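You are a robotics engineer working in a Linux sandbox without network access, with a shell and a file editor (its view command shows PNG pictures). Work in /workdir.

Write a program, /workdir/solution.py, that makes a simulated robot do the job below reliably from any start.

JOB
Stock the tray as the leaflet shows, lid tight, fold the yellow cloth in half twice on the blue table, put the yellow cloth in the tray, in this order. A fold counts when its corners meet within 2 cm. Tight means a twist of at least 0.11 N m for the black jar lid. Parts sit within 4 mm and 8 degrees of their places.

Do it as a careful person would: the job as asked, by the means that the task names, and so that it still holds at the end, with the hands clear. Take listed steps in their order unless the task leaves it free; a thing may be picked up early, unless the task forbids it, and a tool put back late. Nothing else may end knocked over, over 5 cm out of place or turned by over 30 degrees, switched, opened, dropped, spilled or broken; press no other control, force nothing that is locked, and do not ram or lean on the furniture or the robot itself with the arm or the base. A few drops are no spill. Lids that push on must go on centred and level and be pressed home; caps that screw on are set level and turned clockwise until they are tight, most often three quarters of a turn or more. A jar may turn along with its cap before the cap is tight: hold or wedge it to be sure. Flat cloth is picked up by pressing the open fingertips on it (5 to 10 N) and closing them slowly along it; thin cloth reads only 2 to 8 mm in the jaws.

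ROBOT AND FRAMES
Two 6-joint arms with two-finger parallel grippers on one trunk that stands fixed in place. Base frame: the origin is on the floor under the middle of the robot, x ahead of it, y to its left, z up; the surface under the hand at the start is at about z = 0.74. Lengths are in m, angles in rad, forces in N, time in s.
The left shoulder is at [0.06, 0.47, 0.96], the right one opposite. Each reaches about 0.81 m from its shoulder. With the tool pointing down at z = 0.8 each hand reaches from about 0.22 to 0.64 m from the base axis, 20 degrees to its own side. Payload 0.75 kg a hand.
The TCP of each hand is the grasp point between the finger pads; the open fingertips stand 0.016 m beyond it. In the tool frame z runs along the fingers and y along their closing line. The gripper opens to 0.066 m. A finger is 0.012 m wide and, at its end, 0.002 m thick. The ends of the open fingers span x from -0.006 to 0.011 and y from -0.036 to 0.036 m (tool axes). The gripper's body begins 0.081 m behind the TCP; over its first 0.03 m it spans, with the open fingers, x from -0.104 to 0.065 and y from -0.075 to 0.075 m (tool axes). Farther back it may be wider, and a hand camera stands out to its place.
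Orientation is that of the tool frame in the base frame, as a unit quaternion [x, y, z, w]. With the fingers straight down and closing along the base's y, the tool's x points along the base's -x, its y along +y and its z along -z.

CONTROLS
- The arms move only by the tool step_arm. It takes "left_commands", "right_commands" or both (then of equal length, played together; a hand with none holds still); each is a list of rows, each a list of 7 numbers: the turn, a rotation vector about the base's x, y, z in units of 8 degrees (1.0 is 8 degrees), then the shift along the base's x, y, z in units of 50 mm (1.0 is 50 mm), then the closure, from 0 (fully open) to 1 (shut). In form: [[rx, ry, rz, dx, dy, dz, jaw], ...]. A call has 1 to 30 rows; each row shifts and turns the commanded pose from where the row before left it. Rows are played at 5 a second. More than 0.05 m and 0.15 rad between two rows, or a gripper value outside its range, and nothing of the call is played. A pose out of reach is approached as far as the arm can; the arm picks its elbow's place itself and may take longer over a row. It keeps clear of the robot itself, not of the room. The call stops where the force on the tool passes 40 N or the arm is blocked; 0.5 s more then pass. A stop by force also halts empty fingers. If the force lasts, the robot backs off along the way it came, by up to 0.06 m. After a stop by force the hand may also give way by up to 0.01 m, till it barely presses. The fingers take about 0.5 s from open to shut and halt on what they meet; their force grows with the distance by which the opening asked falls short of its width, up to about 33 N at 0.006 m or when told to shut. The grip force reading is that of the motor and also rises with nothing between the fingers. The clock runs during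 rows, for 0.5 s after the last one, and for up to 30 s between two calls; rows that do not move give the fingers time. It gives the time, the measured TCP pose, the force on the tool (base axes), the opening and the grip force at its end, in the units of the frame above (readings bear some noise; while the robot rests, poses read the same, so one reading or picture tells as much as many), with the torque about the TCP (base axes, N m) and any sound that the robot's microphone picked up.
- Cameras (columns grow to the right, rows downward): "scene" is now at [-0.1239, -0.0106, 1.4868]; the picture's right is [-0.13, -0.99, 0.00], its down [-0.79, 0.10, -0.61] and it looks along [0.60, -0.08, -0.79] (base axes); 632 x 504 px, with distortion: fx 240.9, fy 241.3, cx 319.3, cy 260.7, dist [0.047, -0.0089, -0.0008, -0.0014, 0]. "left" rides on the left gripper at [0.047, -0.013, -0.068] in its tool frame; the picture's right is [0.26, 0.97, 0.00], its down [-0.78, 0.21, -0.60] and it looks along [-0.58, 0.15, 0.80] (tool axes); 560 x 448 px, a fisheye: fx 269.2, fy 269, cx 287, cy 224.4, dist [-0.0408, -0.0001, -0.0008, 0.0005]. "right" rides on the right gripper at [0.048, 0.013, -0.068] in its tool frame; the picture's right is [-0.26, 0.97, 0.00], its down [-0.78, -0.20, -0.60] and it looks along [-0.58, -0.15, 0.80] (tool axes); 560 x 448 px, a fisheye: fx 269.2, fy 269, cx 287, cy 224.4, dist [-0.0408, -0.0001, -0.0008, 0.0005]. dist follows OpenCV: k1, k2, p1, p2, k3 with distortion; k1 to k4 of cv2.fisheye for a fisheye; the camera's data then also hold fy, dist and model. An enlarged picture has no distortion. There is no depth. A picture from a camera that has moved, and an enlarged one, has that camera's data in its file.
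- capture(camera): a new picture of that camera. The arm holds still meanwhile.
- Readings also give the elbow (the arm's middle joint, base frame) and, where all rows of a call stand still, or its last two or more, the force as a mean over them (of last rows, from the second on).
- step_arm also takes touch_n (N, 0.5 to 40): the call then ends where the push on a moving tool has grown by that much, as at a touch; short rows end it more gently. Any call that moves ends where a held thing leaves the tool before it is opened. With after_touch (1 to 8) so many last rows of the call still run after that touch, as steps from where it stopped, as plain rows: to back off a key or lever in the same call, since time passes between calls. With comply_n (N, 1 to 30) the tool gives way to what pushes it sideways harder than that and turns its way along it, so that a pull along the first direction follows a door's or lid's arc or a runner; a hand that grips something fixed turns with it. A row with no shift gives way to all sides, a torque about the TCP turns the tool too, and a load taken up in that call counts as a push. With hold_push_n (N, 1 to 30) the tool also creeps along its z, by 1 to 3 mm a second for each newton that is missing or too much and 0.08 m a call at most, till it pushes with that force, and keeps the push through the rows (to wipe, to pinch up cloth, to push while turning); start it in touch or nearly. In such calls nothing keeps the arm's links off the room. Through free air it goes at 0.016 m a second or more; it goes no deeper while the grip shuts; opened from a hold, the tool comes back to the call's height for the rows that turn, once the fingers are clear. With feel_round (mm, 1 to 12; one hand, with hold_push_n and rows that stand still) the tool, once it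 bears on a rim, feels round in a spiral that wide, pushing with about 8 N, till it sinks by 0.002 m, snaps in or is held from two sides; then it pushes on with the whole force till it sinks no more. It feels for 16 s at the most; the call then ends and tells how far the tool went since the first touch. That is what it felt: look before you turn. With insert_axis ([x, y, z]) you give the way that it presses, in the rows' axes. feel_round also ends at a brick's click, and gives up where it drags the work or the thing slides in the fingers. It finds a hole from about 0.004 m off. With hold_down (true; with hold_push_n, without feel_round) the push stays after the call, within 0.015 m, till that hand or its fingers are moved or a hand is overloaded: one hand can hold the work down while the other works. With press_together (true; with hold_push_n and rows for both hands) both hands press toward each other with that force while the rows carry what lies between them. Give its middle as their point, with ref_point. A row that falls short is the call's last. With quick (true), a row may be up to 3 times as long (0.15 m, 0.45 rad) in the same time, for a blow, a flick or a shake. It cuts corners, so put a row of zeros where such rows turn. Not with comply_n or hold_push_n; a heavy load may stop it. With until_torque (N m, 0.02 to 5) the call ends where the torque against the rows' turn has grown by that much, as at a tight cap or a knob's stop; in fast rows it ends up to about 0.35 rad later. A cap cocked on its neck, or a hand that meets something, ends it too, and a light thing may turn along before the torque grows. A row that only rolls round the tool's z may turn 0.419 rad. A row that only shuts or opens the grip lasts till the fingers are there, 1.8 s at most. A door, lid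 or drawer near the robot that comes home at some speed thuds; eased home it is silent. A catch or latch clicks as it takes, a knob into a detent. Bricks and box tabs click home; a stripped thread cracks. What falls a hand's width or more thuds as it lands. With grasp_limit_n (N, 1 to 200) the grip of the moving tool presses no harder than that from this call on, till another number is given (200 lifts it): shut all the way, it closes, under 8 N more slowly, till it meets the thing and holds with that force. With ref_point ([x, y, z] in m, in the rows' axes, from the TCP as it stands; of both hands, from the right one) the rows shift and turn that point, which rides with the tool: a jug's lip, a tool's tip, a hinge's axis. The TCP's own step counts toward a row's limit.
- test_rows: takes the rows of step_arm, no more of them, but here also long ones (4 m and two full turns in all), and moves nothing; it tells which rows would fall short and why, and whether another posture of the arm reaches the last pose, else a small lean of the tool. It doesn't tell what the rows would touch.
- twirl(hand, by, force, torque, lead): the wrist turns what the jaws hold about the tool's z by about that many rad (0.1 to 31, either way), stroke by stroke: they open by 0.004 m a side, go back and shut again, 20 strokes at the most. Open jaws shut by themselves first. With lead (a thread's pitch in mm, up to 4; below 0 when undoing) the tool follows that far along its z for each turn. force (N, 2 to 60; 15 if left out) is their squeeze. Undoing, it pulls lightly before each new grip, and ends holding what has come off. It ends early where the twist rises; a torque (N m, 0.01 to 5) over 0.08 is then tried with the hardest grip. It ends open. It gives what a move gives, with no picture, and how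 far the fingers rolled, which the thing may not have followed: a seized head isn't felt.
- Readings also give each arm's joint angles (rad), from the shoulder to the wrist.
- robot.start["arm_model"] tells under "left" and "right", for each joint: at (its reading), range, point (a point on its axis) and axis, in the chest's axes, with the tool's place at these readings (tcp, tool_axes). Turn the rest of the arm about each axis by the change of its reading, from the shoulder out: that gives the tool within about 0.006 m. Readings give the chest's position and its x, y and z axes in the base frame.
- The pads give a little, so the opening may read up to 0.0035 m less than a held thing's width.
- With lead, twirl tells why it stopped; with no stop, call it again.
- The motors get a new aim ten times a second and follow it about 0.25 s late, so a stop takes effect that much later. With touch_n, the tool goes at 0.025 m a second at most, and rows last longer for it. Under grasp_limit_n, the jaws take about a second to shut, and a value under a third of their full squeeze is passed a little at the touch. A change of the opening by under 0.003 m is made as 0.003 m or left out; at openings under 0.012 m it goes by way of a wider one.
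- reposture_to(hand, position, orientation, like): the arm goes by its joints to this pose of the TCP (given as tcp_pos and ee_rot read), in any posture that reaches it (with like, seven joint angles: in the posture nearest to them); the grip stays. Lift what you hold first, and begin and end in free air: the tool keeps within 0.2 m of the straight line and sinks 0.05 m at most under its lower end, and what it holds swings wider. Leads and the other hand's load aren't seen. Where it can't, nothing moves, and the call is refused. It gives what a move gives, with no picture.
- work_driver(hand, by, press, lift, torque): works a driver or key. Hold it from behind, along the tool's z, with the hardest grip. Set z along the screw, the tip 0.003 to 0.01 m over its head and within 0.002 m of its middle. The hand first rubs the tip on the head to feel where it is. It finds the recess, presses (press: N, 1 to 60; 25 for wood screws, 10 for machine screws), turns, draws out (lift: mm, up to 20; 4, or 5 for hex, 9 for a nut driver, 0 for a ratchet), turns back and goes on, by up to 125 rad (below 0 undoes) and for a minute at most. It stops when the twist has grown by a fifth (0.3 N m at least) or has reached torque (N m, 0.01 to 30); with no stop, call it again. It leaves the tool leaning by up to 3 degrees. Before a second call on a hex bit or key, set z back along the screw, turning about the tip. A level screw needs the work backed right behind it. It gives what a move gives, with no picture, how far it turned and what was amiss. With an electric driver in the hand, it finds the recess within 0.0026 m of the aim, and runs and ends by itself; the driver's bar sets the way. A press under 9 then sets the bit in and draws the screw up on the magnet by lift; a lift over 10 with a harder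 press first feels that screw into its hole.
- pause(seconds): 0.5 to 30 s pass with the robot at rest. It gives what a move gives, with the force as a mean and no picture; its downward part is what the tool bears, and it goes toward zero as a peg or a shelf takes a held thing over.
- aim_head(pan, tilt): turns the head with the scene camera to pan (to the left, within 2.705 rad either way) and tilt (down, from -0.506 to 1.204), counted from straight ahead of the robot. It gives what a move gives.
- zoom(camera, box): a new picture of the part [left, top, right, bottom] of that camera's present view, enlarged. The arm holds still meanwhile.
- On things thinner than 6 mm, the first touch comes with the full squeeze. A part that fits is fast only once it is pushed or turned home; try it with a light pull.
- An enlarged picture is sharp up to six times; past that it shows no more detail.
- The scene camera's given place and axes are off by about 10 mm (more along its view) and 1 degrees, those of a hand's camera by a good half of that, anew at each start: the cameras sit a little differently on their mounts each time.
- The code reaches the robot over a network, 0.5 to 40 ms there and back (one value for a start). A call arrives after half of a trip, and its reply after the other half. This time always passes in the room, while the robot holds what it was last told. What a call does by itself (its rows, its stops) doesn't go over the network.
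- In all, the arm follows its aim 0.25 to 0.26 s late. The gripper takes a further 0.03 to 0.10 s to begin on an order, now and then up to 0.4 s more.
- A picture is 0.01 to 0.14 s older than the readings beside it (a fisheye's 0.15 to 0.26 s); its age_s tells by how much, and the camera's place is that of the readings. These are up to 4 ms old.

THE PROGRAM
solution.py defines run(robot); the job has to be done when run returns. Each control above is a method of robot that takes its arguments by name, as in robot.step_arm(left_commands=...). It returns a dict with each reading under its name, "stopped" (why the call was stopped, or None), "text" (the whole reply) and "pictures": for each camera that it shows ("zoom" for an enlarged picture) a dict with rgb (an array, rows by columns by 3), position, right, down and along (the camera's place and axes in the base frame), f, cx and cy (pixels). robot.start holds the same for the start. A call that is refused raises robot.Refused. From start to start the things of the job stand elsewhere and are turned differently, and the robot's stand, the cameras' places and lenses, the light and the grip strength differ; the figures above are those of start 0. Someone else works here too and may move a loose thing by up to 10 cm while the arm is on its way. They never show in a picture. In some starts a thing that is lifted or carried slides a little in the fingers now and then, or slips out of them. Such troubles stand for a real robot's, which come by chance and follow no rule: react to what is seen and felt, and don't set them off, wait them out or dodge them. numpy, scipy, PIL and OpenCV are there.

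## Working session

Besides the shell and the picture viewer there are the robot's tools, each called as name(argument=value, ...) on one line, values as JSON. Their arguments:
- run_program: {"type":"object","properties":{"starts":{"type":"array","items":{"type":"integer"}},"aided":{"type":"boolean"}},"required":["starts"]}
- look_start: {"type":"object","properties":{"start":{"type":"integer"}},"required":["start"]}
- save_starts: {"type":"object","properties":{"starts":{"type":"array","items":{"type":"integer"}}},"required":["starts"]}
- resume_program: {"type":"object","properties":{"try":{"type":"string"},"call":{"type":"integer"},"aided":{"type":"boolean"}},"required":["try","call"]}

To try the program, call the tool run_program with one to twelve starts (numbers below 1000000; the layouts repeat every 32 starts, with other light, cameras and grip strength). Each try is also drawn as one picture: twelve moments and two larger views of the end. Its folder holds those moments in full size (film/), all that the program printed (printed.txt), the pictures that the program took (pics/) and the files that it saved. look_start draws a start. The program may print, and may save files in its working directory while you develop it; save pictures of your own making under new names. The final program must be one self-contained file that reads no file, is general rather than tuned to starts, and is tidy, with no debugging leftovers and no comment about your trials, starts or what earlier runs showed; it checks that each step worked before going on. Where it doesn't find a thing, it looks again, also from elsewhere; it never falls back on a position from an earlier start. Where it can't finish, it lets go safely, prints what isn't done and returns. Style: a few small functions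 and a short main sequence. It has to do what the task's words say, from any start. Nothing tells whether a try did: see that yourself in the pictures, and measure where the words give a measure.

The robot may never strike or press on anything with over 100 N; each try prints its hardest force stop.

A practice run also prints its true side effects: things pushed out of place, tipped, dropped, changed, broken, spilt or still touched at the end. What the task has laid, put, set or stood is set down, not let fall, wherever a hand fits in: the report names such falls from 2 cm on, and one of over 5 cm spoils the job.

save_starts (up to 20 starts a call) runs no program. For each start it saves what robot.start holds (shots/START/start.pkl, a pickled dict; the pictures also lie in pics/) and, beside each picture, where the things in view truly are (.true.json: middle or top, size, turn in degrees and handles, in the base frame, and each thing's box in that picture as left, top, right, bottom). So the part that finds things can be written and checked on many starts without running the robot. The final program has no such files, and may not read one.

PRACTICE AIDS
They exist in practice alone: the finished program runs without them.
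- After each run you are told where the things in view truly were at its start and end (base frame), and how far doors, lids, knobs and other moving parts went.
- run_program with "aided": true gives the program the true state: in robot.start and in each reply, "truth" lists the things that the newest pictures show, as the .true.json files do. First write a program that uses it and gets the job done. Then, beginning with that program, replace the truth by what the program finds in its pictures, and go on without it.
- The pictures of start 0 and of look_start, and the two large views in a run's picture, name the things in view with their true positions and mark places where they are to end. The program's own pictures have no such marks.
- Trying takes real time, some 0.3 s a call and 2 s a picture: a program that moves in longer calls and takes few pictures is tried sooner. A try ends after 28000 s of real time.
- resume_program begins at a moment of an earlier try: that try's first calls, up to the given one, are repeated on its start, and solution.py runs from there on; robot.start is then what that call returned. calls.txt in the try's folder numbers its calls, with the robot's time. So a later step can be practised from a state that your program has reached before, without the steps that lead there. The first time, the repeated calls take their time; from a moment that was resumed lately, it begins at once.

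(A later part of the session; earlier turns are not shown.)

View /tmp/m.png

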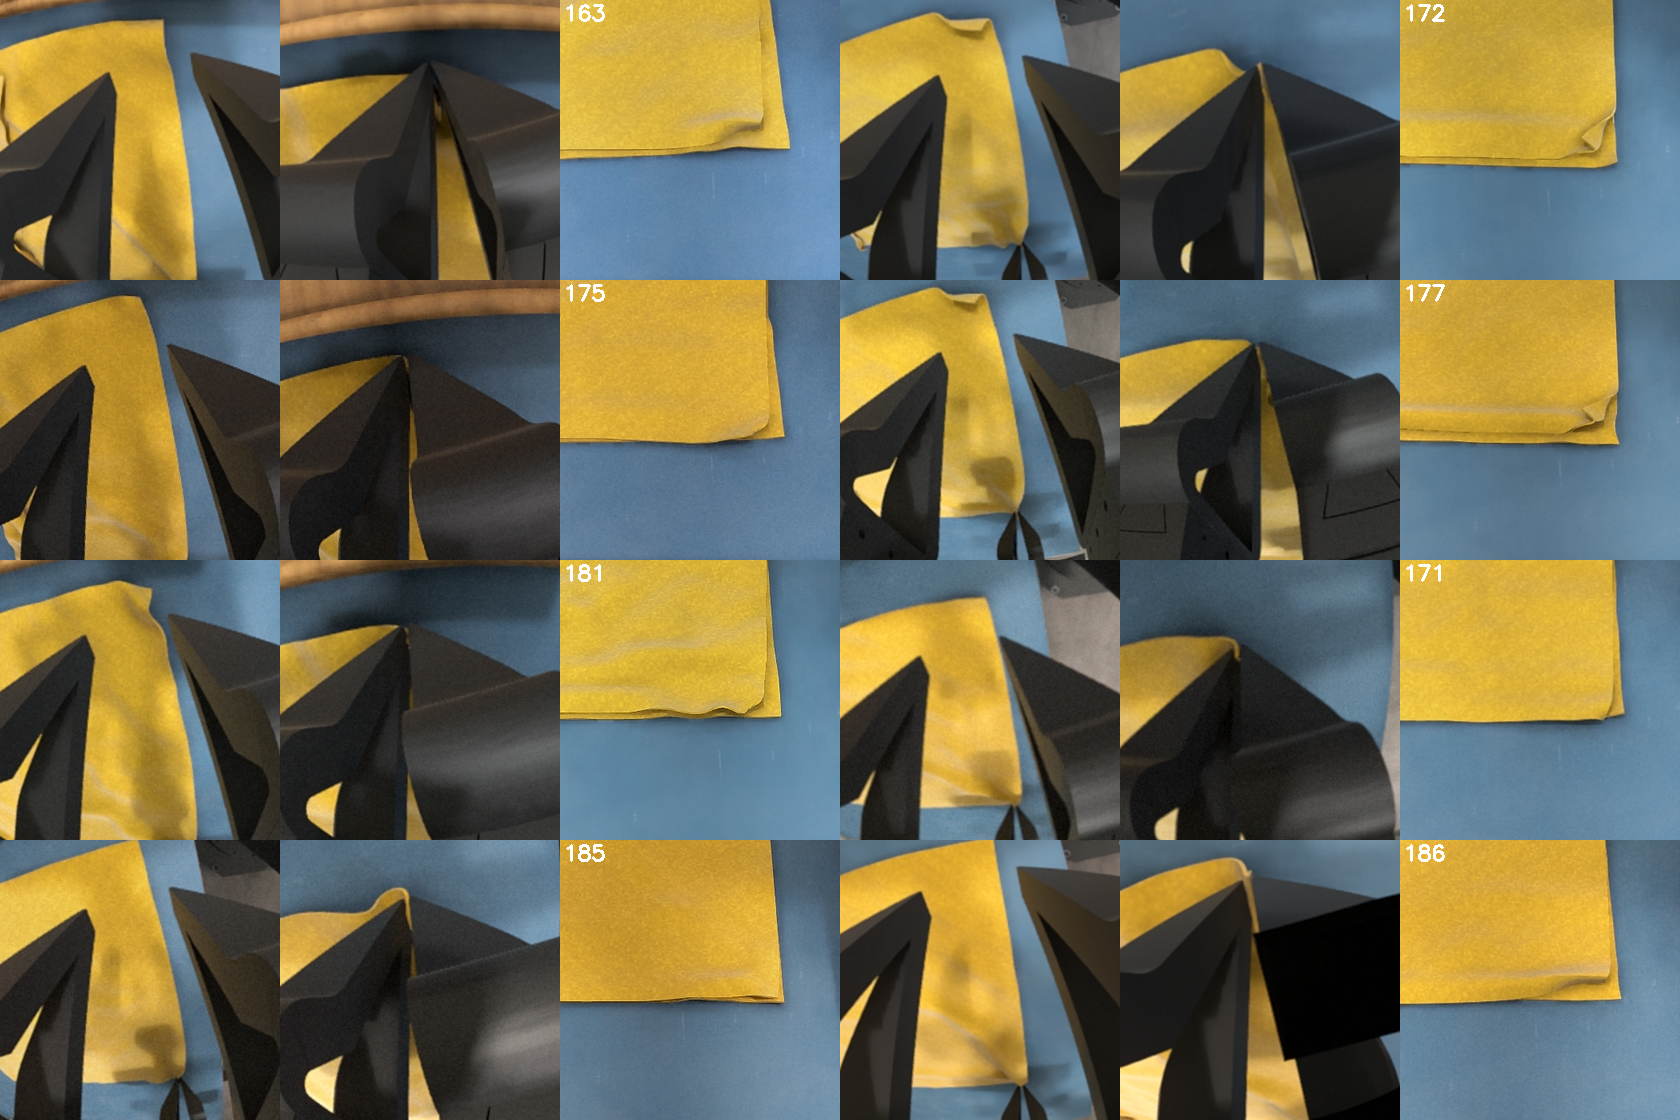

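```bash
cd /workdir; wc -l src/*; cat src/85_handling.py
```

```text
   94 src/10_geometry.py
  145 src/20_view.py
  258 src/30_arm.py
   80 src/40_tray.py
  145 src/50_parts.py
  209 src/60_bench.py
  310 src/70_stock.py
  104 src/80_cloth.py
  415 src/85_handling.py
   43 src/90_main.py
 1803 total
# ---------------------------------------------------------------- handling the cloth

SPANS = {1: 0.03, 2: 0.049, 4: 0.04}  # by layers: how far apart the fingers are set down for a pinch
PRELOAD = 2
TRAILS = 0.238  # how far behind the hands the far end of a laid cloth lies


class Pick(namedtuple("Pick", "cost spot pose span")):
    """A tool pose from which the fingers, set down a span apart, pinch the cloth at a spot."""

    def moved(self, by):
        return self._replace(pose=shifted(self.pose, by), spot=self.spot._replace(at=self.spot.at + by, rim=self.spot.rim + by))


def fingertips(arm):
    return apply(arm.pose, TIPS)


def level(point, height=0.0):
    return np.r_[point[:2], TABLE + height]


def holding(*arms):
    return all(arm.closure == 1 and arm.width > 0.0008 for arm in arms)


def heading_of(arm, turn=0.0):
    """The hand's heading after turning it by some degrees, as far as its wrist can roll all over the table."""
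    ahead = bearing(arm.pose[:3, 3] - arm.shoulder)
    heading = ahead + wrapped(bearing(np.cross(arm.pose[:3, 1], UP)) - ahead) + turn
    return np.clip(heading, -130 - 35 * arm.sign, 130 - 35 * arm.sign)


def reaching(arm, grip):
    """Tool pose for this pose of the fingertips, tilted outward as far as the reach needs."""
    axis = unit(np.cross(grip[:3, 3] - arm.shoulder, UP))
    poses = [nudged(grip, np.r_[0, 0, 0, np.radians(tilt) * axis]) @ frame(-TIPS) for tilt in range(0, 75, 3)]
    return next((pose for pose in poses if arm.stretch(pose) < REACH - 0.018), poses[-1])


def carry(grips, way, speed=0.2):
    """Take the cloth through the poses of the way, in which `grips` gives each hand's fingertips."""
    def misses(pose):
        return max(length(fingertips(arm) - (pose @ grip)[:3, 3]) for arm, grip in grips.items())

    for _ in range(3):  # near the end of its reach, an arm's own friction can stop a move
        stopped = together({arm: [reaching(arm, pose @ grip) for pose in way] for arm, grip in grips.items()}, speed)
        if not holding(*grips) or not stopped and misses(way[-1]) < 0.015:
            break
        way = way[np.argmin([misses(pose) for pose in way]):]
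    if not holding(*grips) or misses(way[-1]) > 0.025:
        raise Trouble("the cloth could not be carried")


def draw_along(arm, points, turn=0.0, speed=0.2):
    carry({arm: tool((0, 0, 0), heading_of(arm, turn))}, [frame(point) for point in points], speed)


def pinching(bench, arm, spot, heading, lean, things):
    """A way to close the fingers over the rim at a spot, with the outer one on the table."""
    span, rise = SPANS[spot.layers], THICK * (spot.layers - 0.4)
    centre = frame(level(spot.at + (0.008 - span / 2) * spot.out, rise / 2), rise / span * np.cross(UP, spot.out))
    toe = TIPS + (np.clip(lean / 800, -0.006, 0.007), 0, 0)  # a leaning finger stands on its corner
    pose = centre @ tool((0, 0, 0), heading, lean) @ frame(-toe)
    roll = abs(wrapped(heading - bearing(spot.at - arm.shoulder))) / 90
    cost = effort(arm, pose, span, things) if bench.on_table(spot.at + 0.008 * spot.out) else np.inf
    return Pick(cost + abs(lean) / 12 + roll ** 2 + max(arm.stretch(pose) - 0.57, 0) * 100, spot, pose, span)


def best_pinching(bench, arm, spots, headings=None, leans=(0, 10, 20, -10, -20, 28, 36)):
    things, best = bench.obstacles(), Pick(np.inf, None, None, None)
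    for lean in leans:
        for spot in spots if abs(lean) / 12 < best.cost else ():
            picks = [pinching(bench, arm, spot, heading, lean, things) for heading in headings or bearing(spot.out) + np.array([90, -90])]
            best = min(best, *picks, key=lambda pick: pick.cost)
    return best


def bearing_down(*arms, sliding=None):
    """Options of a move that presses straight down: the soft arms are aimed aslant, but not along a way of sliding."""
    aslant = sum(unit(arm.give(-UP)) for arm in arms)
    return {"hold_push_n": 6, "insert_axis": unit(aslant if sliding is None else aslant - sliding * (sliding @ aslant)).tolist()}


def sweep(arm, spot):
    """Bear down on the open fingertips and close them, while the inner one keeps its place and the outer one the table."""
    arm.play(arm.rest(5), **bearing_down(arm))
    start, span, arm.drive[1] = arm.pose, arm.width, 1
    inward, rise = np.array([0, -np.sign(start[:3, 1] @ spot.out), 0]) / 2, THICK * (spot.layers - 0.4)
    pivot = frame(apply(start, TIPS + span * inward) + arm.give(-PRELOAD * spot.out))
    widths = np.linspace(span, 0, 10)
    rolls = [rise * (1 / max(width, 0.018) - 1 / max(span, 0.018)) * np.cross(UP, spot.out) for width in widths]
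    poses = [pivot @ frame(turn=roll) @ frame(turn=turn_of(start)) @ frame(-TIPS - width * inward) for width, roll in zip(widths, rolls)]
    rows, arm.closure = arm.rows(poses + poses[-1:], [1] * 11), 1.0
    rows = [row[:6] + [closure_for(width)] for row, width in zip(rows, [span, *widths])]
    stopped = arm.play(rows + arm.rest(2), **bearing_down(arm, sliding=spot.out))
    trace("sweep", arm.side, arm.width, "moved", np.round(1000 * (fingertips(arm) - apply(start, TIPS)), 1), "of", round(500 * span), arm.force, (stopped or "")[:40])  #DEV
    if arm.width > 0.012:
        arm.closure = closure_for(arm.width)


def pinch(bench, arm, pick, most=OPEN):
    """Pinch the cloth up where the hand's camera finds the spot; gives whether the hand holds it."""
    for attempt in range(3 * (pick.cost < np.inf)):
        arm.closure = closure_for(pick.span)
        bench.travel(arm, arm.within_reach(pick.pose @ frame((0, 0, -0.09))))
        radius = length(pick.spot.rim - pick.spot.at).max() + 0.06
        shift, miss = Outline(bench, arm.look(), pick.spot.at, radius, pick.spot.layers).shift_of(pick.spot)
        trace("spot", arm.side, pick.spot.at, np.round(shift * 1000), round(miss * 1000, 1))  #DEV
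        if miss > 0.0045:
            break
        pick = pick.moved(shift)
        arm.move(raised(pick.pose, 0.03))
        arm.lower(shifted(pick.pose, unit(arm.give(UP)) * (0.004 + 0.001 * pick.spot.layers)))
        for _ in range(2):
            if arm.closure < 1:
                sweep(arm, pick.spot)
        trace("off", np.round(1000 * (fingertips(arm) - apply(pick.pose, TIPS) + pick.span / 2 * pick.spot.out), 1))  #DEV
        arm.rise(0.008)
        arm.look(); trace("pinch", arm.side, pick.spot.at, round(bearing(pick.spot.out)), np.round(pick.pose[:3, 2], 2), "width", arm.width, attempt, "tips", fingertips(arm), "truth", cloth_truth(arm))  #DEV
        if holding(arm) and (arm.width < most or attempt):
            return True
        pick = pick.moved(-0.006 * (not holding(arm)) * pick.spot.out)
        release(arm, width=pick.span)
    return False


def pinch_all(bench, picks):
    return all(pinch(bench, arm, pick) for arm, pick in picks.items())


def release(*arms, width=0.04, back=0.045):
    for arm in arms:
        arm.closure = closure_for(width)
    poses = {arm: raised(arm.pose, width / 2 * abs(arm.pose[2, 1])) for arm in arms}  # a tilted hand's lower finger sinks
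    together({arm: [pose] * 4 + [arm.within_reach(raised(pose @ frame(-back * UP), up)) for up in (0, 0.07)]
              for arm, pose in poses.items()}, 0.12)


def put_down(bench):
    """Whatever the hands still hold of the cloth, lay it on the free table."""
    for arm in bench.arms[::-1]:
        if holding(arm) and not (arm is bench.right and holding(bench.left)):
            way = [level(fingertips(arm), 0.4), bench.spot(0.12, 0.15, 0.4), bench.spot(0.25, 0.22 + 0.1 * arm.sign, 0.04)]
            together({arm: [reaching(arm, tool(point, heading_of(arm))) for point in way]})
        release(arm)
        bench.park(arm)


def aside(bench, y, least):
    """How far from the tray to work so as to be at this y between the arms, but at least so far."""
    return max(y - bench.spot(0, 0)[1], least)


def between(bench):
    """The level pose between the two pinches whose y axis points from the right one to the left one."""
    left, right = map(fingertips, bench.arms)
    return frame((left + right) / 2, np.radians(bearing(left - right) - 90) * UP)


def lay(bench, grips, y, drop, end, tilt=0):
    """Let the cloth hang by this drop before the table, and draw it over the near edge till the hands are at `end`."""
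    path = (0.07, drop + 0.05, 0), (-0.03, drop + 0.03, 0), (-0.03, drop - 0.05, 0), (0.1, drop - 0.09, tilt / 3), (end, 0.11, tilt)
    start, way = between(bench), [bench.desk @ frame((x, apply(inv(bench.desk), bench.spot(0, y))[1], z), (0, -np.radians(a), 0)) for x, z, a in path]
    start[2, 3] = max(start[2, 3] + 0.1, TABLE + 0.14)
    carry(grips, [nudged(start, part * gap(start, way[0])) for part in np.linspace(0, 1, 5)] + way[1:2])
    carry(grips, way[2:], 0.12)


def lay_out(bench, margin, drop):
    """Lay the cloth out from whatever the hands hold; the right one keeps this margin from the tray."""
    yaw, span = bearing(bench.desk[:3, 0]), min(length(fingertips(bench.left) - fingertips(bench.right)), 0.34)
    turn, apart = wrapped(yaw - bearing(between(bench)[:3, 0])), np.clip((0.27 - span) * 5, 0, 0.5)
    trace("apart", round(span, 3), round(turn))  #DEV
    grips = {arm: frame((0, arm.sign * span / 2, 0), (-arm.sign * apart, 0, 0)) @ tool((0, 0, 0), heading_of(arm, turn) - yaw)
             for arm in bench.arms}
    lay(bench, grips, margin + span / 2, drop, drop - 0.025)


def set_down(bench):
    """Draw the cloth out to its end, lower it as far as there is room for the hands, and open the right one."""
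    things, paths = bench.obstacles(), {}
    for arm in bench.arms:
        poses = [reaching(arm, tool(level(fingertips(arm) + (0.12 - z) * 0.7 * bench.desk[:3, 0], z), heading_of(arm)))
                 for z in np.arange(0.02, 0.1, 0.01)]
        paths[arm] = [next((pose for pose in poses if clearance(pose, 0.05, things) > 0.008), arm.pose)]
    together(paths, 0.12)
    release(bench.right)


# ---------------------------------------------------------------- spreading the cloth

# two tips and the picks to take them: none for a left hand that keeps its hold, only the left one's to fetch the right tip
Chord = namedtuple("Chord", "cost picks left right")


def shake_out(bench, anchor):
    """Lift the cloth by a tip with the left hand, let it hang, and draw it out on the table, keeping hold.

    What lies farthest from where it was held before (the anchor) is likely to be a corner. Gives the tip's doubt."""
    arm, way, outline = bench.left, unit(bench.spot(0.3, 0.4) - bench.spot(0, 0)), see_cloth(bench)
    tips, choices = list(outline.tips()), []
    fars = [0.2 if anchor is None else length(tip.at - anchor) for tip in tips]
    for tip, far in zip(tips, fars):
        pick = best_pinching(bench, arm, outline.spots(tip))
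        doubt = min(tip.doubt, 1) if far > max(0.25, max(fars) - 0.02) else tip.doubt + 1
        choices.append((pick.cost / 4 + doubt + 5 * (far < 0.12), doubt, pick))
    for _, doubt, pick in sorted(choices, key=lambda c: c[0])[:4]:
        if pinch(bench, arm, pick):
            start = bench.spot(0.03, aside(bench, -0.135, 0.02))
            draw_along(arm, [level(fingertips(arm), 0.04), level((pick.spot.at + outline.centre) / 2, 0.25)])
            path = [(0.12, 0.48), (0, 0.48), (0.03, 0.44), (0.13, 0.39), (0.29, 0.23), (0.445, 0.04), (0.465, 0.02)]
            turn = wrapped(2 * (bearing(way) - bearing(pick.spot.out))) / 2
            draw_along(arm, [level(start + far * way, z) for far, z in path], turn, 0.17)
            return doubt
    raise Trouble("the cloth could not be picked up")


def hands_apart(one, other):
    return all(hand_distance(apply(inv(a) @ b, BODY), OPEN).min() > 0.02 for a, b in ((one, other), (other, one)))


def chords(bench, outline, anchor, known):
    """Pairs of places by which the cloth may hang open. What is `known` of a tip counts more than its looks."""
    left, right = bench.arms
    tips = [tip._replace(doubt=min([tip.doubt, 3] + [k.doubt for k in known if length(k.at - tip.at) < 0.06]))
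            for tip in outline.tips()]
    lefts = [({left: best_pinching(bench, left, outline.spots(tip))}, tip) for tip in tips] + [({}, anchor)] * bool(anchor)
    for fetching, tip in lefts[:len(tips)]:
        pick = best_pinching(bench, right, outline.spots(tip))
        for picks, other in lefts:
            far, doubts = length(other.at - tip.at), tip.doubt + min(other.doubt, 3)
            if far > 0.35 and other is anchor and outline.share < 0.7:  # opposite corners would fold it in two
                side = best_pinching(bench, right, outline.beside(tip, 0.09))
                yield Chord(side.cost / 4 + doubts + 2, {right: side}, other, tip._replace(doubt=3))
            if 0.18 < far < 0.35:
                cost = sum(p.cost / 4 + 1.5 for p in picks.values()) + np.clip(3 * (1 - outline.share), 0.3, 1.5) * doubts
                cost += abs(far - 0.305) / 0.04 + outline.bulge(tip.at, other.at) / 0.01 + 4 * (far < 0.29 and outline.share > 0.6)
                if not known:
                    yield Chord(cost + fetching[left].cost / 4 + 8, fetching, other, tip)
                if cost + pick.cost < np.inf and (other.at - tip.at) @ bench.desk[:3, 1] > -0.05:
                    if hands_apart(pick.pose, picks[left].pose if picks else left.pose):
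                        yield Chord(cost + pick.cost / 4, {**picks, right: pick}, other, tip)


def fetch(bench, chord):
    """Draw the tip in the left hand to where the right one can take it; gives the places of the chord's tips then."""
    arm, goal = bench.left, bench.spot(0.06, aside(bench, -0.1, 0.07))
    away = chord.left.at - goal
    turn = wrapped(2 * (bearing(away) - bearing(chord.picks[arm].spot.out))) / 2
    draw_along(arm, [level(fingertips(arm), 0.04), level(goal + 0.03 * unit(away), 0.04), level(goal, 0.015)], turn, 0.15)
    release(arm)
    return [chord.right._replace(at=goal), chord.left._replace(at=goal + unit(away) * min(length(away), 0.3))]


def free_edge(bench, outline):
    """The picks at the two ends of the cloth's near edge, if that lies flat, whole and within reach."""
    end = outline.end(-bench.desk[:3, 0], 0.06)
    trace("step", round(outline.share, 2), "end", round(end.width, 3), round(end.flaw, 3), round(bearing(end.pose[:3, 0])))  #DEV
    if outline.share > 0.6 and abs(end.width - SIDE) < 0.028 and end.flaw < 0.02:
        picks = {arm: best_pinching(bench, arm, [outline.on_end(end, arm.sign, INSET)], [bearing(end.pose[:3, 0]) + 90 * arm.sign])
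                 for arm in bench.arms}
        return picks if all(pick.cost < np.inf for pick in picks.values()) else None


def spread(bench):
    """Open the cloth out until one of its edges lies free towards the robot, and pinch that at both ends."""
    left, doubt, lays, known = bench.left, 3, 0, []
    for _ in range(30):
        bench.park(*[arm for arm in bench.arms if not holding(arm)])
        outline, anchor = see_cloth(bench), Tip(level(fingertips(left)), None, doubt) if holding(left) else None
        snap(bench, "spread", outline)  #DEV
        edge = free_edge(bench, outline) if lays < 8 else None
        good = [chord for chord in chords(bench, outline, anchor, known) if chord.cost < 16] if not edge and lays < 6 else []
        chord, known = min(good, key=lambda chord: chord.cost, default=None), []
        trace("chord", *((round(chord.cost, 1), {a.side: p.spot.at.round(2)[:2] for a, p in chord.picks.items()}, round(chord.left.doubt, 1), round(chord.right.doubt, 1)) if chord else ()))  #DEV
        picks = chord.picks if chord else edge
        if anchor and (not picks or left in picks):
            release(left)
        if not picks:
            bench.park()
            doubt, lays = shake_out(bench, anchor and anchor.at), 0
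        elif not pinch_all(bench, picks):
            release(*picks)
            lays += 1.5
        elif edge:
            return
        elif bench.right not in picks:
            known, lays = fetch(bench, chord), lays + 0.5
        else:
            margin, drop = (0.07, 0.29) if chord.right.doubt < 2 or outline.share > 0.7 else (0.1, 0.26)
            lay_out(bench, aside(bench, -0.11, margin), drop)
            set_down(bench)
            doubt, lays = chord.left.doubt + 0.5, lays + 1
    raise Trouble("the cloth could not be spread out")


# ---------------------------------------------------------------- folding the cloth

def tilted(degrees):
    """Fingers that point along the cloth, away from the robot, take the kink out of the end that they hold."""
    return frame(turn=(0, -np.radians(degrees), 0))


def trailing_end(bench, layers):
    """The end of the laid cloth that trails behind the hands, and how much nearer to the left one it is than usual."""
    near = level(apply(between(bench), (-0.19, 0, 0)))
    outline = Outline(bench, bench.look(near, 0.1 + 0.1 / layers), near, 0.25, layers)
    end = outline.end(-between(bench)[:3, 0])
    short = TRAILS + apply(inv(end.pose), fingertips(bench.left))[0]
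    snap(bench, "lay", outline)  #DEV
    trace("trailing", layers, round(end.width, 3), round(end.flaw, 3), round(bearing(end.pose[:3, 0])), np.round([short], 3), end.pose[:3, 3].round(4), end.corners[1].round(4))  #DEV
    if abs(end.width - SIDE / layers) > 0.02 or end.flaw > 0.022 or short > 0.045:
        raise Trouble("the cloth did not lie flat")
    return end, short


def fold(bench, grips, layers, goal):
    """Bring the held end back and down to the goal, and let go; gives the cloth's outline."""
    trace("aim", layers, goal[:3, 3].round(4), round(bearing(goal[:3, 0])))  #DEV
    carry(grips, [goal @ frame((x, 0, z)) for x, z in ((0.14, 0.115), (0.05, 0.065), (0.015, 0.018 + 0.004 * layers))], 0.1)
    carry(grips, [goal @ frame((0, 0, 0.004 + 0.004 * layers))], 0.05)
    snap(bench, "held")  #DEV
    release(*grips, width=SPANS[layers], back=0.02)
    bench.park()
    return see_cloth(bench, 2 * layers)


def first_fold(bench):
    """Lay the cloth out by one edge and bring that back onto the one that trails."""
    spread(bench)
    span = min(length(fingertips(bench.left) - fingertips(bench.right)) + 0.004, SIDE - 2 * INSET)
    grips = {arm: tool((0, arm.sign * span / 2, 0), -90 * arm.sign) for arm in bench.arms}
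    lay(bench, grips, aside(bench, 0.06, 0.2), 0.3, max(TRUNK[0] + 0.16 - bench.desk[0, 3], 0.025) + TRAILS, 45)
    goal = trailing_end(bench, 1)[0].pose @ frame((-0.014, 0, 0), np.pi * UP)
    outline = fold(bench, {arm: tilted(45) @ grip for arm, grip in grips.items()}, 1, goal)
    snap(bench, "fold1", outline)  #DEV
    return outline


def bear_on(bench, grips, width):
    """Press on the cloth with the fingertips at these poses, so far apart."""
    for arm, grip in grips.items():
        arm.closure, pose = closure_for(width), reaching(arm, grip)
        bench.travel(arm, arm.within_reach(raised(pose, 0.035)))
        arm.lower(raised(pose, 0.006))
    play_both({arm: arm.rest(5) for arm in grips}, **bearing_down(*grips))
    for arm in grips:
        arm.drive[1] = 1
        trace("bear", arm.side, fingertips(arm), np.round(1000 * (fingertips(arm) - grips[arm][:3, 3]), 1), arm.force)  #DEV


def lift(*arms):
    together({arm: [arm.within_reach(raised(arm.pose, 0.05))] for arm in arms}, 0.12)


def turn_strip(bench, outline):
    """Slide the strip round under two fingertips, till its right end faces the robot."""
    start = outline.end(-bench.desk[:3, 0], 0.1).pose @ frame((-SIDE / 4, 0, 0), np.pi * UP)
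    goal = frame(bench.spot(0.185, aside(bench, 0.085, 0.2), start[2, 3] - TABLE), turn_of(bench.desk) - np.pi / 2 * UP)
    grips = {arm: tool((0, 0.12 * arm.sign, 0), 130 - 40 * arm.sign) for arm in bench.arms}
    bear_on(bench, {arm: start @ grip for arm, grip in grips.items()}, 0)
    way = [nudged(start, gap(start, goal) * np.repeat([min(1.4 * part, 1), part], 3)) for part in np.linspace(0, 1, 7)[1:]]
    spots = {arm: shifted(grip, apply(inv(start), fingertips(arm)) - grip[:3, 3]) for arm, grip in grips.items()}
    together({arm: [reaching(arm, pose @ grip) for pose in way] for arm, grip in spots.items()}, 0.11, **bearing_down(*grips, sliding=np.eye(3)[0]))
    lift(*grips)
    bench.park()
    outline = see_cloth(bench, 2)
    snap(bench, "turned", outline)  #DEV
    return outline


def take_strip(bench, outline):
    """Pinch the strip's near end with the hands leaning apart; gives their grips."""
    (left, right), insets, end = bench.arms, (0.026, 0.013), outline.end(-bench.desk[:3, 0], 0.25)
    ahead = bearing(end.pose[:3, 0]) + 180
    trace("strip", round(outline.share, 3), round(end.width, 3), round(end.flaw, 3), round(bearing(end.pose[:3, 0])), end.pose[:3, 3].round(4))  #DEV
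    for arm, inset, leans in zip(bench.arms, insets, ((0, -6), (-8, -14, -20, -26))):
        if not pinch(bench, arm, best_pinching(bench, arm, [outline.on_end(end, arm.sign, inset)], [ahead + 90 * arm.sign], leans), 0.0055):
            raise Trouble("the cloth could not be picked up")
        if arm is left:
            left.move(tool(fingertips(left), ahead + 90, -26) @ frame(-TIPS), speed=0.15)
    snap(bench, "gathered")  #DEV
    span = min((fingertips(right) - fingertips(left)) @ end.pose[:3, 1] + 0.004, SIDE / 2 - sum(insets))
    return {arm: tool((0, arm.sign * span / 2, 0), 90 * arm.sign, -18) for arm in bench.arms}


def second_fold(bench, grips):
    """Lay the strip out by the held end and bring that back, so that its corners meet those that trail."""
    lay(bench, grips, aside(bench, -0.01, 0.125), 0.285, max(TRUNK[0] + 0.095 - bench.desk[0, 3], 0.025) + TRAILS)
    short = trailing_end(bench, 2)[1]
    carry(grips, [between(bench) @ frame((0.012, 0, 0)) @ tilted(36)], 0.1)
    end = trailing_end(bench, 2)[0]
    goal = frame(level(end.corners[1], 2 * THICK), turn_of(end.pose)) @ frame((-0.01 - short, 0.031, 0), np.pi * UP)
    outline = fold(bench, {arm: tilted(12) @ grip for arm, grip in grips.items()}, 2, goal @ frame(-grips[bench.left][:3, 3]))
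    snap(bench, "fold2", outline)  #DEV
    return outline


def stow(bench, outline):
    """Draw the folded cloth by its last crease round and over the tray's wall, so that its layers stay flat."""
    arm, end = bench.right, outline.end(bench.desk[:3, 0])
    spot = outline.on_end(end, 1, end.width / 2)
    if not pinch(bench, arm, best_pinching(bench, arm, [spot], [bearing(spot.out) + 90], (12, 20, 28, 36, 44))):
        raise Trouble("the folded cloth could not be picked up")
    snap(bench, "stow1")  #DEV
    well, height = bench.tray.pose @ frame((*Tray.WELL, 0)), 0.055
    (x, y, _), yaw = apply(inv(well), spot.at - SIDE / 4 * spot.out), np.radians(wrapped(bearing(spot.out) - bearing(well[:3, 0])))
    way = [frame((x + 0.05 * np.sin(a), y - 0.05 + 0.05 * np.cos(a), height), (yaw * (1 - a / 1.57) - a) * UP) for a in np.linspace(0, 1.57, 6)]
    way += [frame((0, y, z), -1.57 * UP) for y, z in ((0.03, height), (-0.005, 0.02))]
    for part in (way[:2], way[2:]):
        carry({arm: tool((SIDE / 4 - 0.032, 0, 0), 90, 12)}, [well @ pose for pose in part], 0.08)
    release(arm, width=0.05)
    bench.park()
    snap(bench, "end")  #DEV
```

```bash
cd /workdir; cat src/80_cloth.py src/90_main.py
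```

```text
# ---------------------------------------------------------------- seeing the cloth

SIDE, THICK = 0.32, 0.002  # of the square cloth
INSET = 0.011  # how far from a corner its edge is pinched

Spot = namedtuple("Spot", "at out layers rim")  # a place on the rim, the way out from there, and the rim round it
Tip = namedtuple("Tip", "at sides doubt")  # the doubt is under 1.5 for a true corner lying flat
End = namedtuple("End", "pose width flaw corners")  # x points out of a square end; the flaw is how far it is from square


class Outline:
    """The cloth's outline on the table in one picture."""

    def __init__(self, bench, view, centre=(0.53, 0.1), radius=0.46, layers=1):
        grid = plane_grid(np.subtract(centre[:2], radius), np.add(centre[:2], radius), 0.001, TABLE + THICK * layers)
        pixels = view.project(grid)
        rgb = sample(view.plain, pixels)
        yellow = (rgb[..., 0] + rgb[..., 1] - 2 * rgb[..., 2]) / (rgb.sum(-1) + 15) > 0.13
        shown = view.contains(pixels) & bench.on_table(grid, 0.002) & ~bench.tray.covers(grid - (0.012, 0, 0), 0.014)
        yellow = cv2.morphologyEx(np.uint8(yellow & shown & (rgb.sum(-1) > 75)), cv2.MORPH_OPEN, np.ones((2, 2)), anchor=(0, 0))
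        rims = cv2.findContours(largest(yellow > 0), cv2.RETR_EXTERNAL, cv2.CHAIN_APPROX_NONE)[0]
        if not rims or len(rims[0]) < 100:
            raise Trouble("the cloth was not found")
        j, i = rims[0][:, 0].T
        self.share, self.centre = cv2.contourArea(rims[0]) / 1e6 / SIDE ** 2, grid[i, j].mean(0)
        free = cv2.erode(np.uint8(shown), np.ones((5, 5)), borderValue=0)[i, j] & ~view.hidden(grid[i, j])
        along = np.cumsum(np.r_[0, length(np.diff(cv2.blur(grid[i, j], (1, 5)), axis=0))])
        even = np.searchsorted(along, np.arange(0, along[-1], 0.001))
        self.points, self.free, self.view, self.layers = grid[i, j][even], free[even] > 0, view, layers

    def tips(self):
        """The outline's pointed places."""
        points = self.points
        before, after = np.roll(points, 12, 0) - points, np.roll(points, -12, 0) - points
        sharp = (unit(before) * unit(after)).sum(1)
        peaks = sharp == np.max([np.roll(sharp, k) for k in range(-10, 11)], 0)
        for k in np.flatnonzero(peaks & (sharp > -0.7) & (np.cross(before, after)[:, 2] < 0)):
            arms = [(k + way * np.arange(4, 24)) % len(points) for way in (1, -1)]
            if self.free[np.concatenate(arms)].all():
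                middles = np.array([points[arm].mean(0) for arm in arms])
                sides = unit([np.linspace(-1, 1, len(arm)) @ (points[arm] - points[k]) for arm in arms])
                bent = max(np.cross(points[arm] - middle, side)[:, 2].std() for arm, middle, side in zip(arms, middles, sides))
                meet = middles[0] + sides[0] * np.linalg.lstsq(sides.T * [1, -1], middles[1] - middles[0], rcond=None)[0][0]
                blunt, angle = length(points - meet).min(), np.degrees(np.arccos(np.clip(sides[0] @ sides[1], -1, 1)))
                at = meet if blunt < 0.003 else points[k]
                doubt = max(blunt + 2 * bent - 0.003, 0) / 0.002 + abs(angle - 90) / 10 + self.creases(at, sides)
                yield Tip(at, sides, doubt)

    def creases(self, at, sides):
        """How strongly shadows of folds or other layers show just inside a tip."""
        patch = at + plane_grid((0.004, 0.004), (0.036, 0.036), 0.001, 0)[..., :2] @ sides
        shade = np.log(blur(sample(self.view.rgb, self.view.project(patch))[..., :2].sum(-1), 1.5) + 1)
        return np.clip((np.percentile(np.hypot(*np.gradient(shade)), 95) - 0.01) / 0.015, 0, 2.5)

    def spot(self, at, out, around=0.045):
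        return Spot(at, out, self.layers, self.points[length(self.points - at) < around][::round(around / 0.015)])

    def spots(self, tip):
        """The two places beside a tip where the fingers can close along one of its sides."""
        wide = max(abs(np.cross(*tip.sides)[2]), 0.6)
        return [self.spot(tip.at + INSET / wide * edge, -side) for edge, side in (tip.sides, tip.sides[::-1])]

    def on_end(self, end, side, inset):
        """The place on a square end this far from its left (1) or right (-1) corner, as seen from outside."""
        return self.spot(apply(end.pose, (0, side * (inset - end.width / 2), 0)), end.pose[:3, 0])

    def beside(self, tip, far):
        """The two places on the rim this far from a tip."""
        k = length(self.points - tip.at).argmin()
        runs = [self.points[(k + round(way * far * 1000) + np.array([-15, 0, 15])) % len(self.points)] for way in (1, -1)]
        return [self.spot(at, unit(np.cross(after - before, UP))) for before, at, after in runs]

    def bulge(self, start, end):
        """How far the rim keeps from the straight line between two of its places."""
        return cKDTree(self.points).query(np.linspace(start, end, 12)[2:-2])[0].max()

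    def shift_of(self, spot):
        """How far the rim round a spot has to be shifted to lie on this outline, and how well it then does."""
        shifts = plane_grid((-0.03, -0.03), (0.03, 0.03), 0.001, 0).reshape(-1, 3)
        rim = spot.rim[self.view.contains(self.view.project(spot.rim))]
        misses = np.minimum(cKDTree(self.points).query(rim + shifts[:, None])[0], 0.006).mean(1)
        best = (misses + 0.02 * length(shifts)).argmin()
        return shifts[best], misses[best]

    def end(self, out, depth=0.1):
        """The best fit of a square end that faces about this way."""
        fits = []
        for turn in np.radians(bearing(out) + np.arange(-40, 40.1, 0.5)):
            x, y, _ = apply(frame(turn=-turn * UP), self.points).T
            x, y = x[x > x.max() - depth], y[x > x.max() - depth]
            front, left, right = (np.median(v[v > v.max() - 0.015]) for v in (x, y, -y))
            misses = np.abs([x - front, y - left, y + right]).min(0)
            pose = frame(turn=turn * UP) @ frame((front, (left - right) / 2, self.centre[2]))
            fits.append((np.minimum(misses, 0.008).mean(), pose, left + right))
        _, pose, width = min(fits, key=lambda fit: fit[0])
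        edge = [(0, y, 0) for y in np.linspace(-width, width, 30) / 2] + [(-0.035, y / 2, 0) for y in (-width, width)]
        corners = {side: self.points[(self.points @ (pose[:3, 0] + side * pose[1, 1] * pose[:3, 1])).argmax()] for side in (1, -1)}
        return End(pose, width, cKDTree(self.points).query(apply(pose, edge))[0].max(), corners)


def see_cloth(bench, layers=1):
    return Outline(bench, bench.look(bench.spot(0.2, 0.3), 0.33), layers=layers)


# ---------------------------------------------------------------- the job

def set_up(bench):
    bench.park()
    bench.find_tray()
    bench.calibrate()
    bench.map_table()


def fold_and_stow(bench):
    """Fold the cloth twice and put it in the tray; whatever goes wrong, spread it out and begin again."""
    bench.heap = bench.heap[:0]
    for attempts_left in reversed(range(6)):
        try:
            checkpoint(bench, "cloth")  #DEV
            strip = turn_strip(bench, first_fold(bench))
            checkpoint(bench, "turned")  #DEV
            packet = second_fold(bench, take_strip(bench, strip))
            checkpoint(bench, "fold2")  #DEV
            return stow(bench, packet)
        except Trouble as trouble:
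            trace("trouble", trouble); snap(bench, "trouble")  #DEV
            if not attempts_left:
                raise trouble
            put_down(bench)


def run(robot):
    robot = Rec(robot)  #DEV
    bench = Bench(robot)
    jar, lid, *others = bench.parts
    steps = [("find the tray", set_up), ("stock the jar", stock, jar), ("set its lid on", stock, lid), ("tighten the lid", tighten, lid),
             *[("stock the " + part.name, stock, part) for part in others], ("fold the cloth and put it in the tray", fold_and_stow)]
    while steps:
        _, step, *things = steps[0]
        try:
            step(bench, *things)
        except (Trouble, robot.Refused) as trouble:
            print(f"Stopped: {trouble}. Not done: " + "; ".join(name for name, *_ in steps))
            return put_down(bench)
        trace("done", steps[0][0]); report() if "stick" in steps[0][0] else 0; checkpoint(bench, "step")  #DEV
        steps.pop(0)
    print("The job is done.")
```

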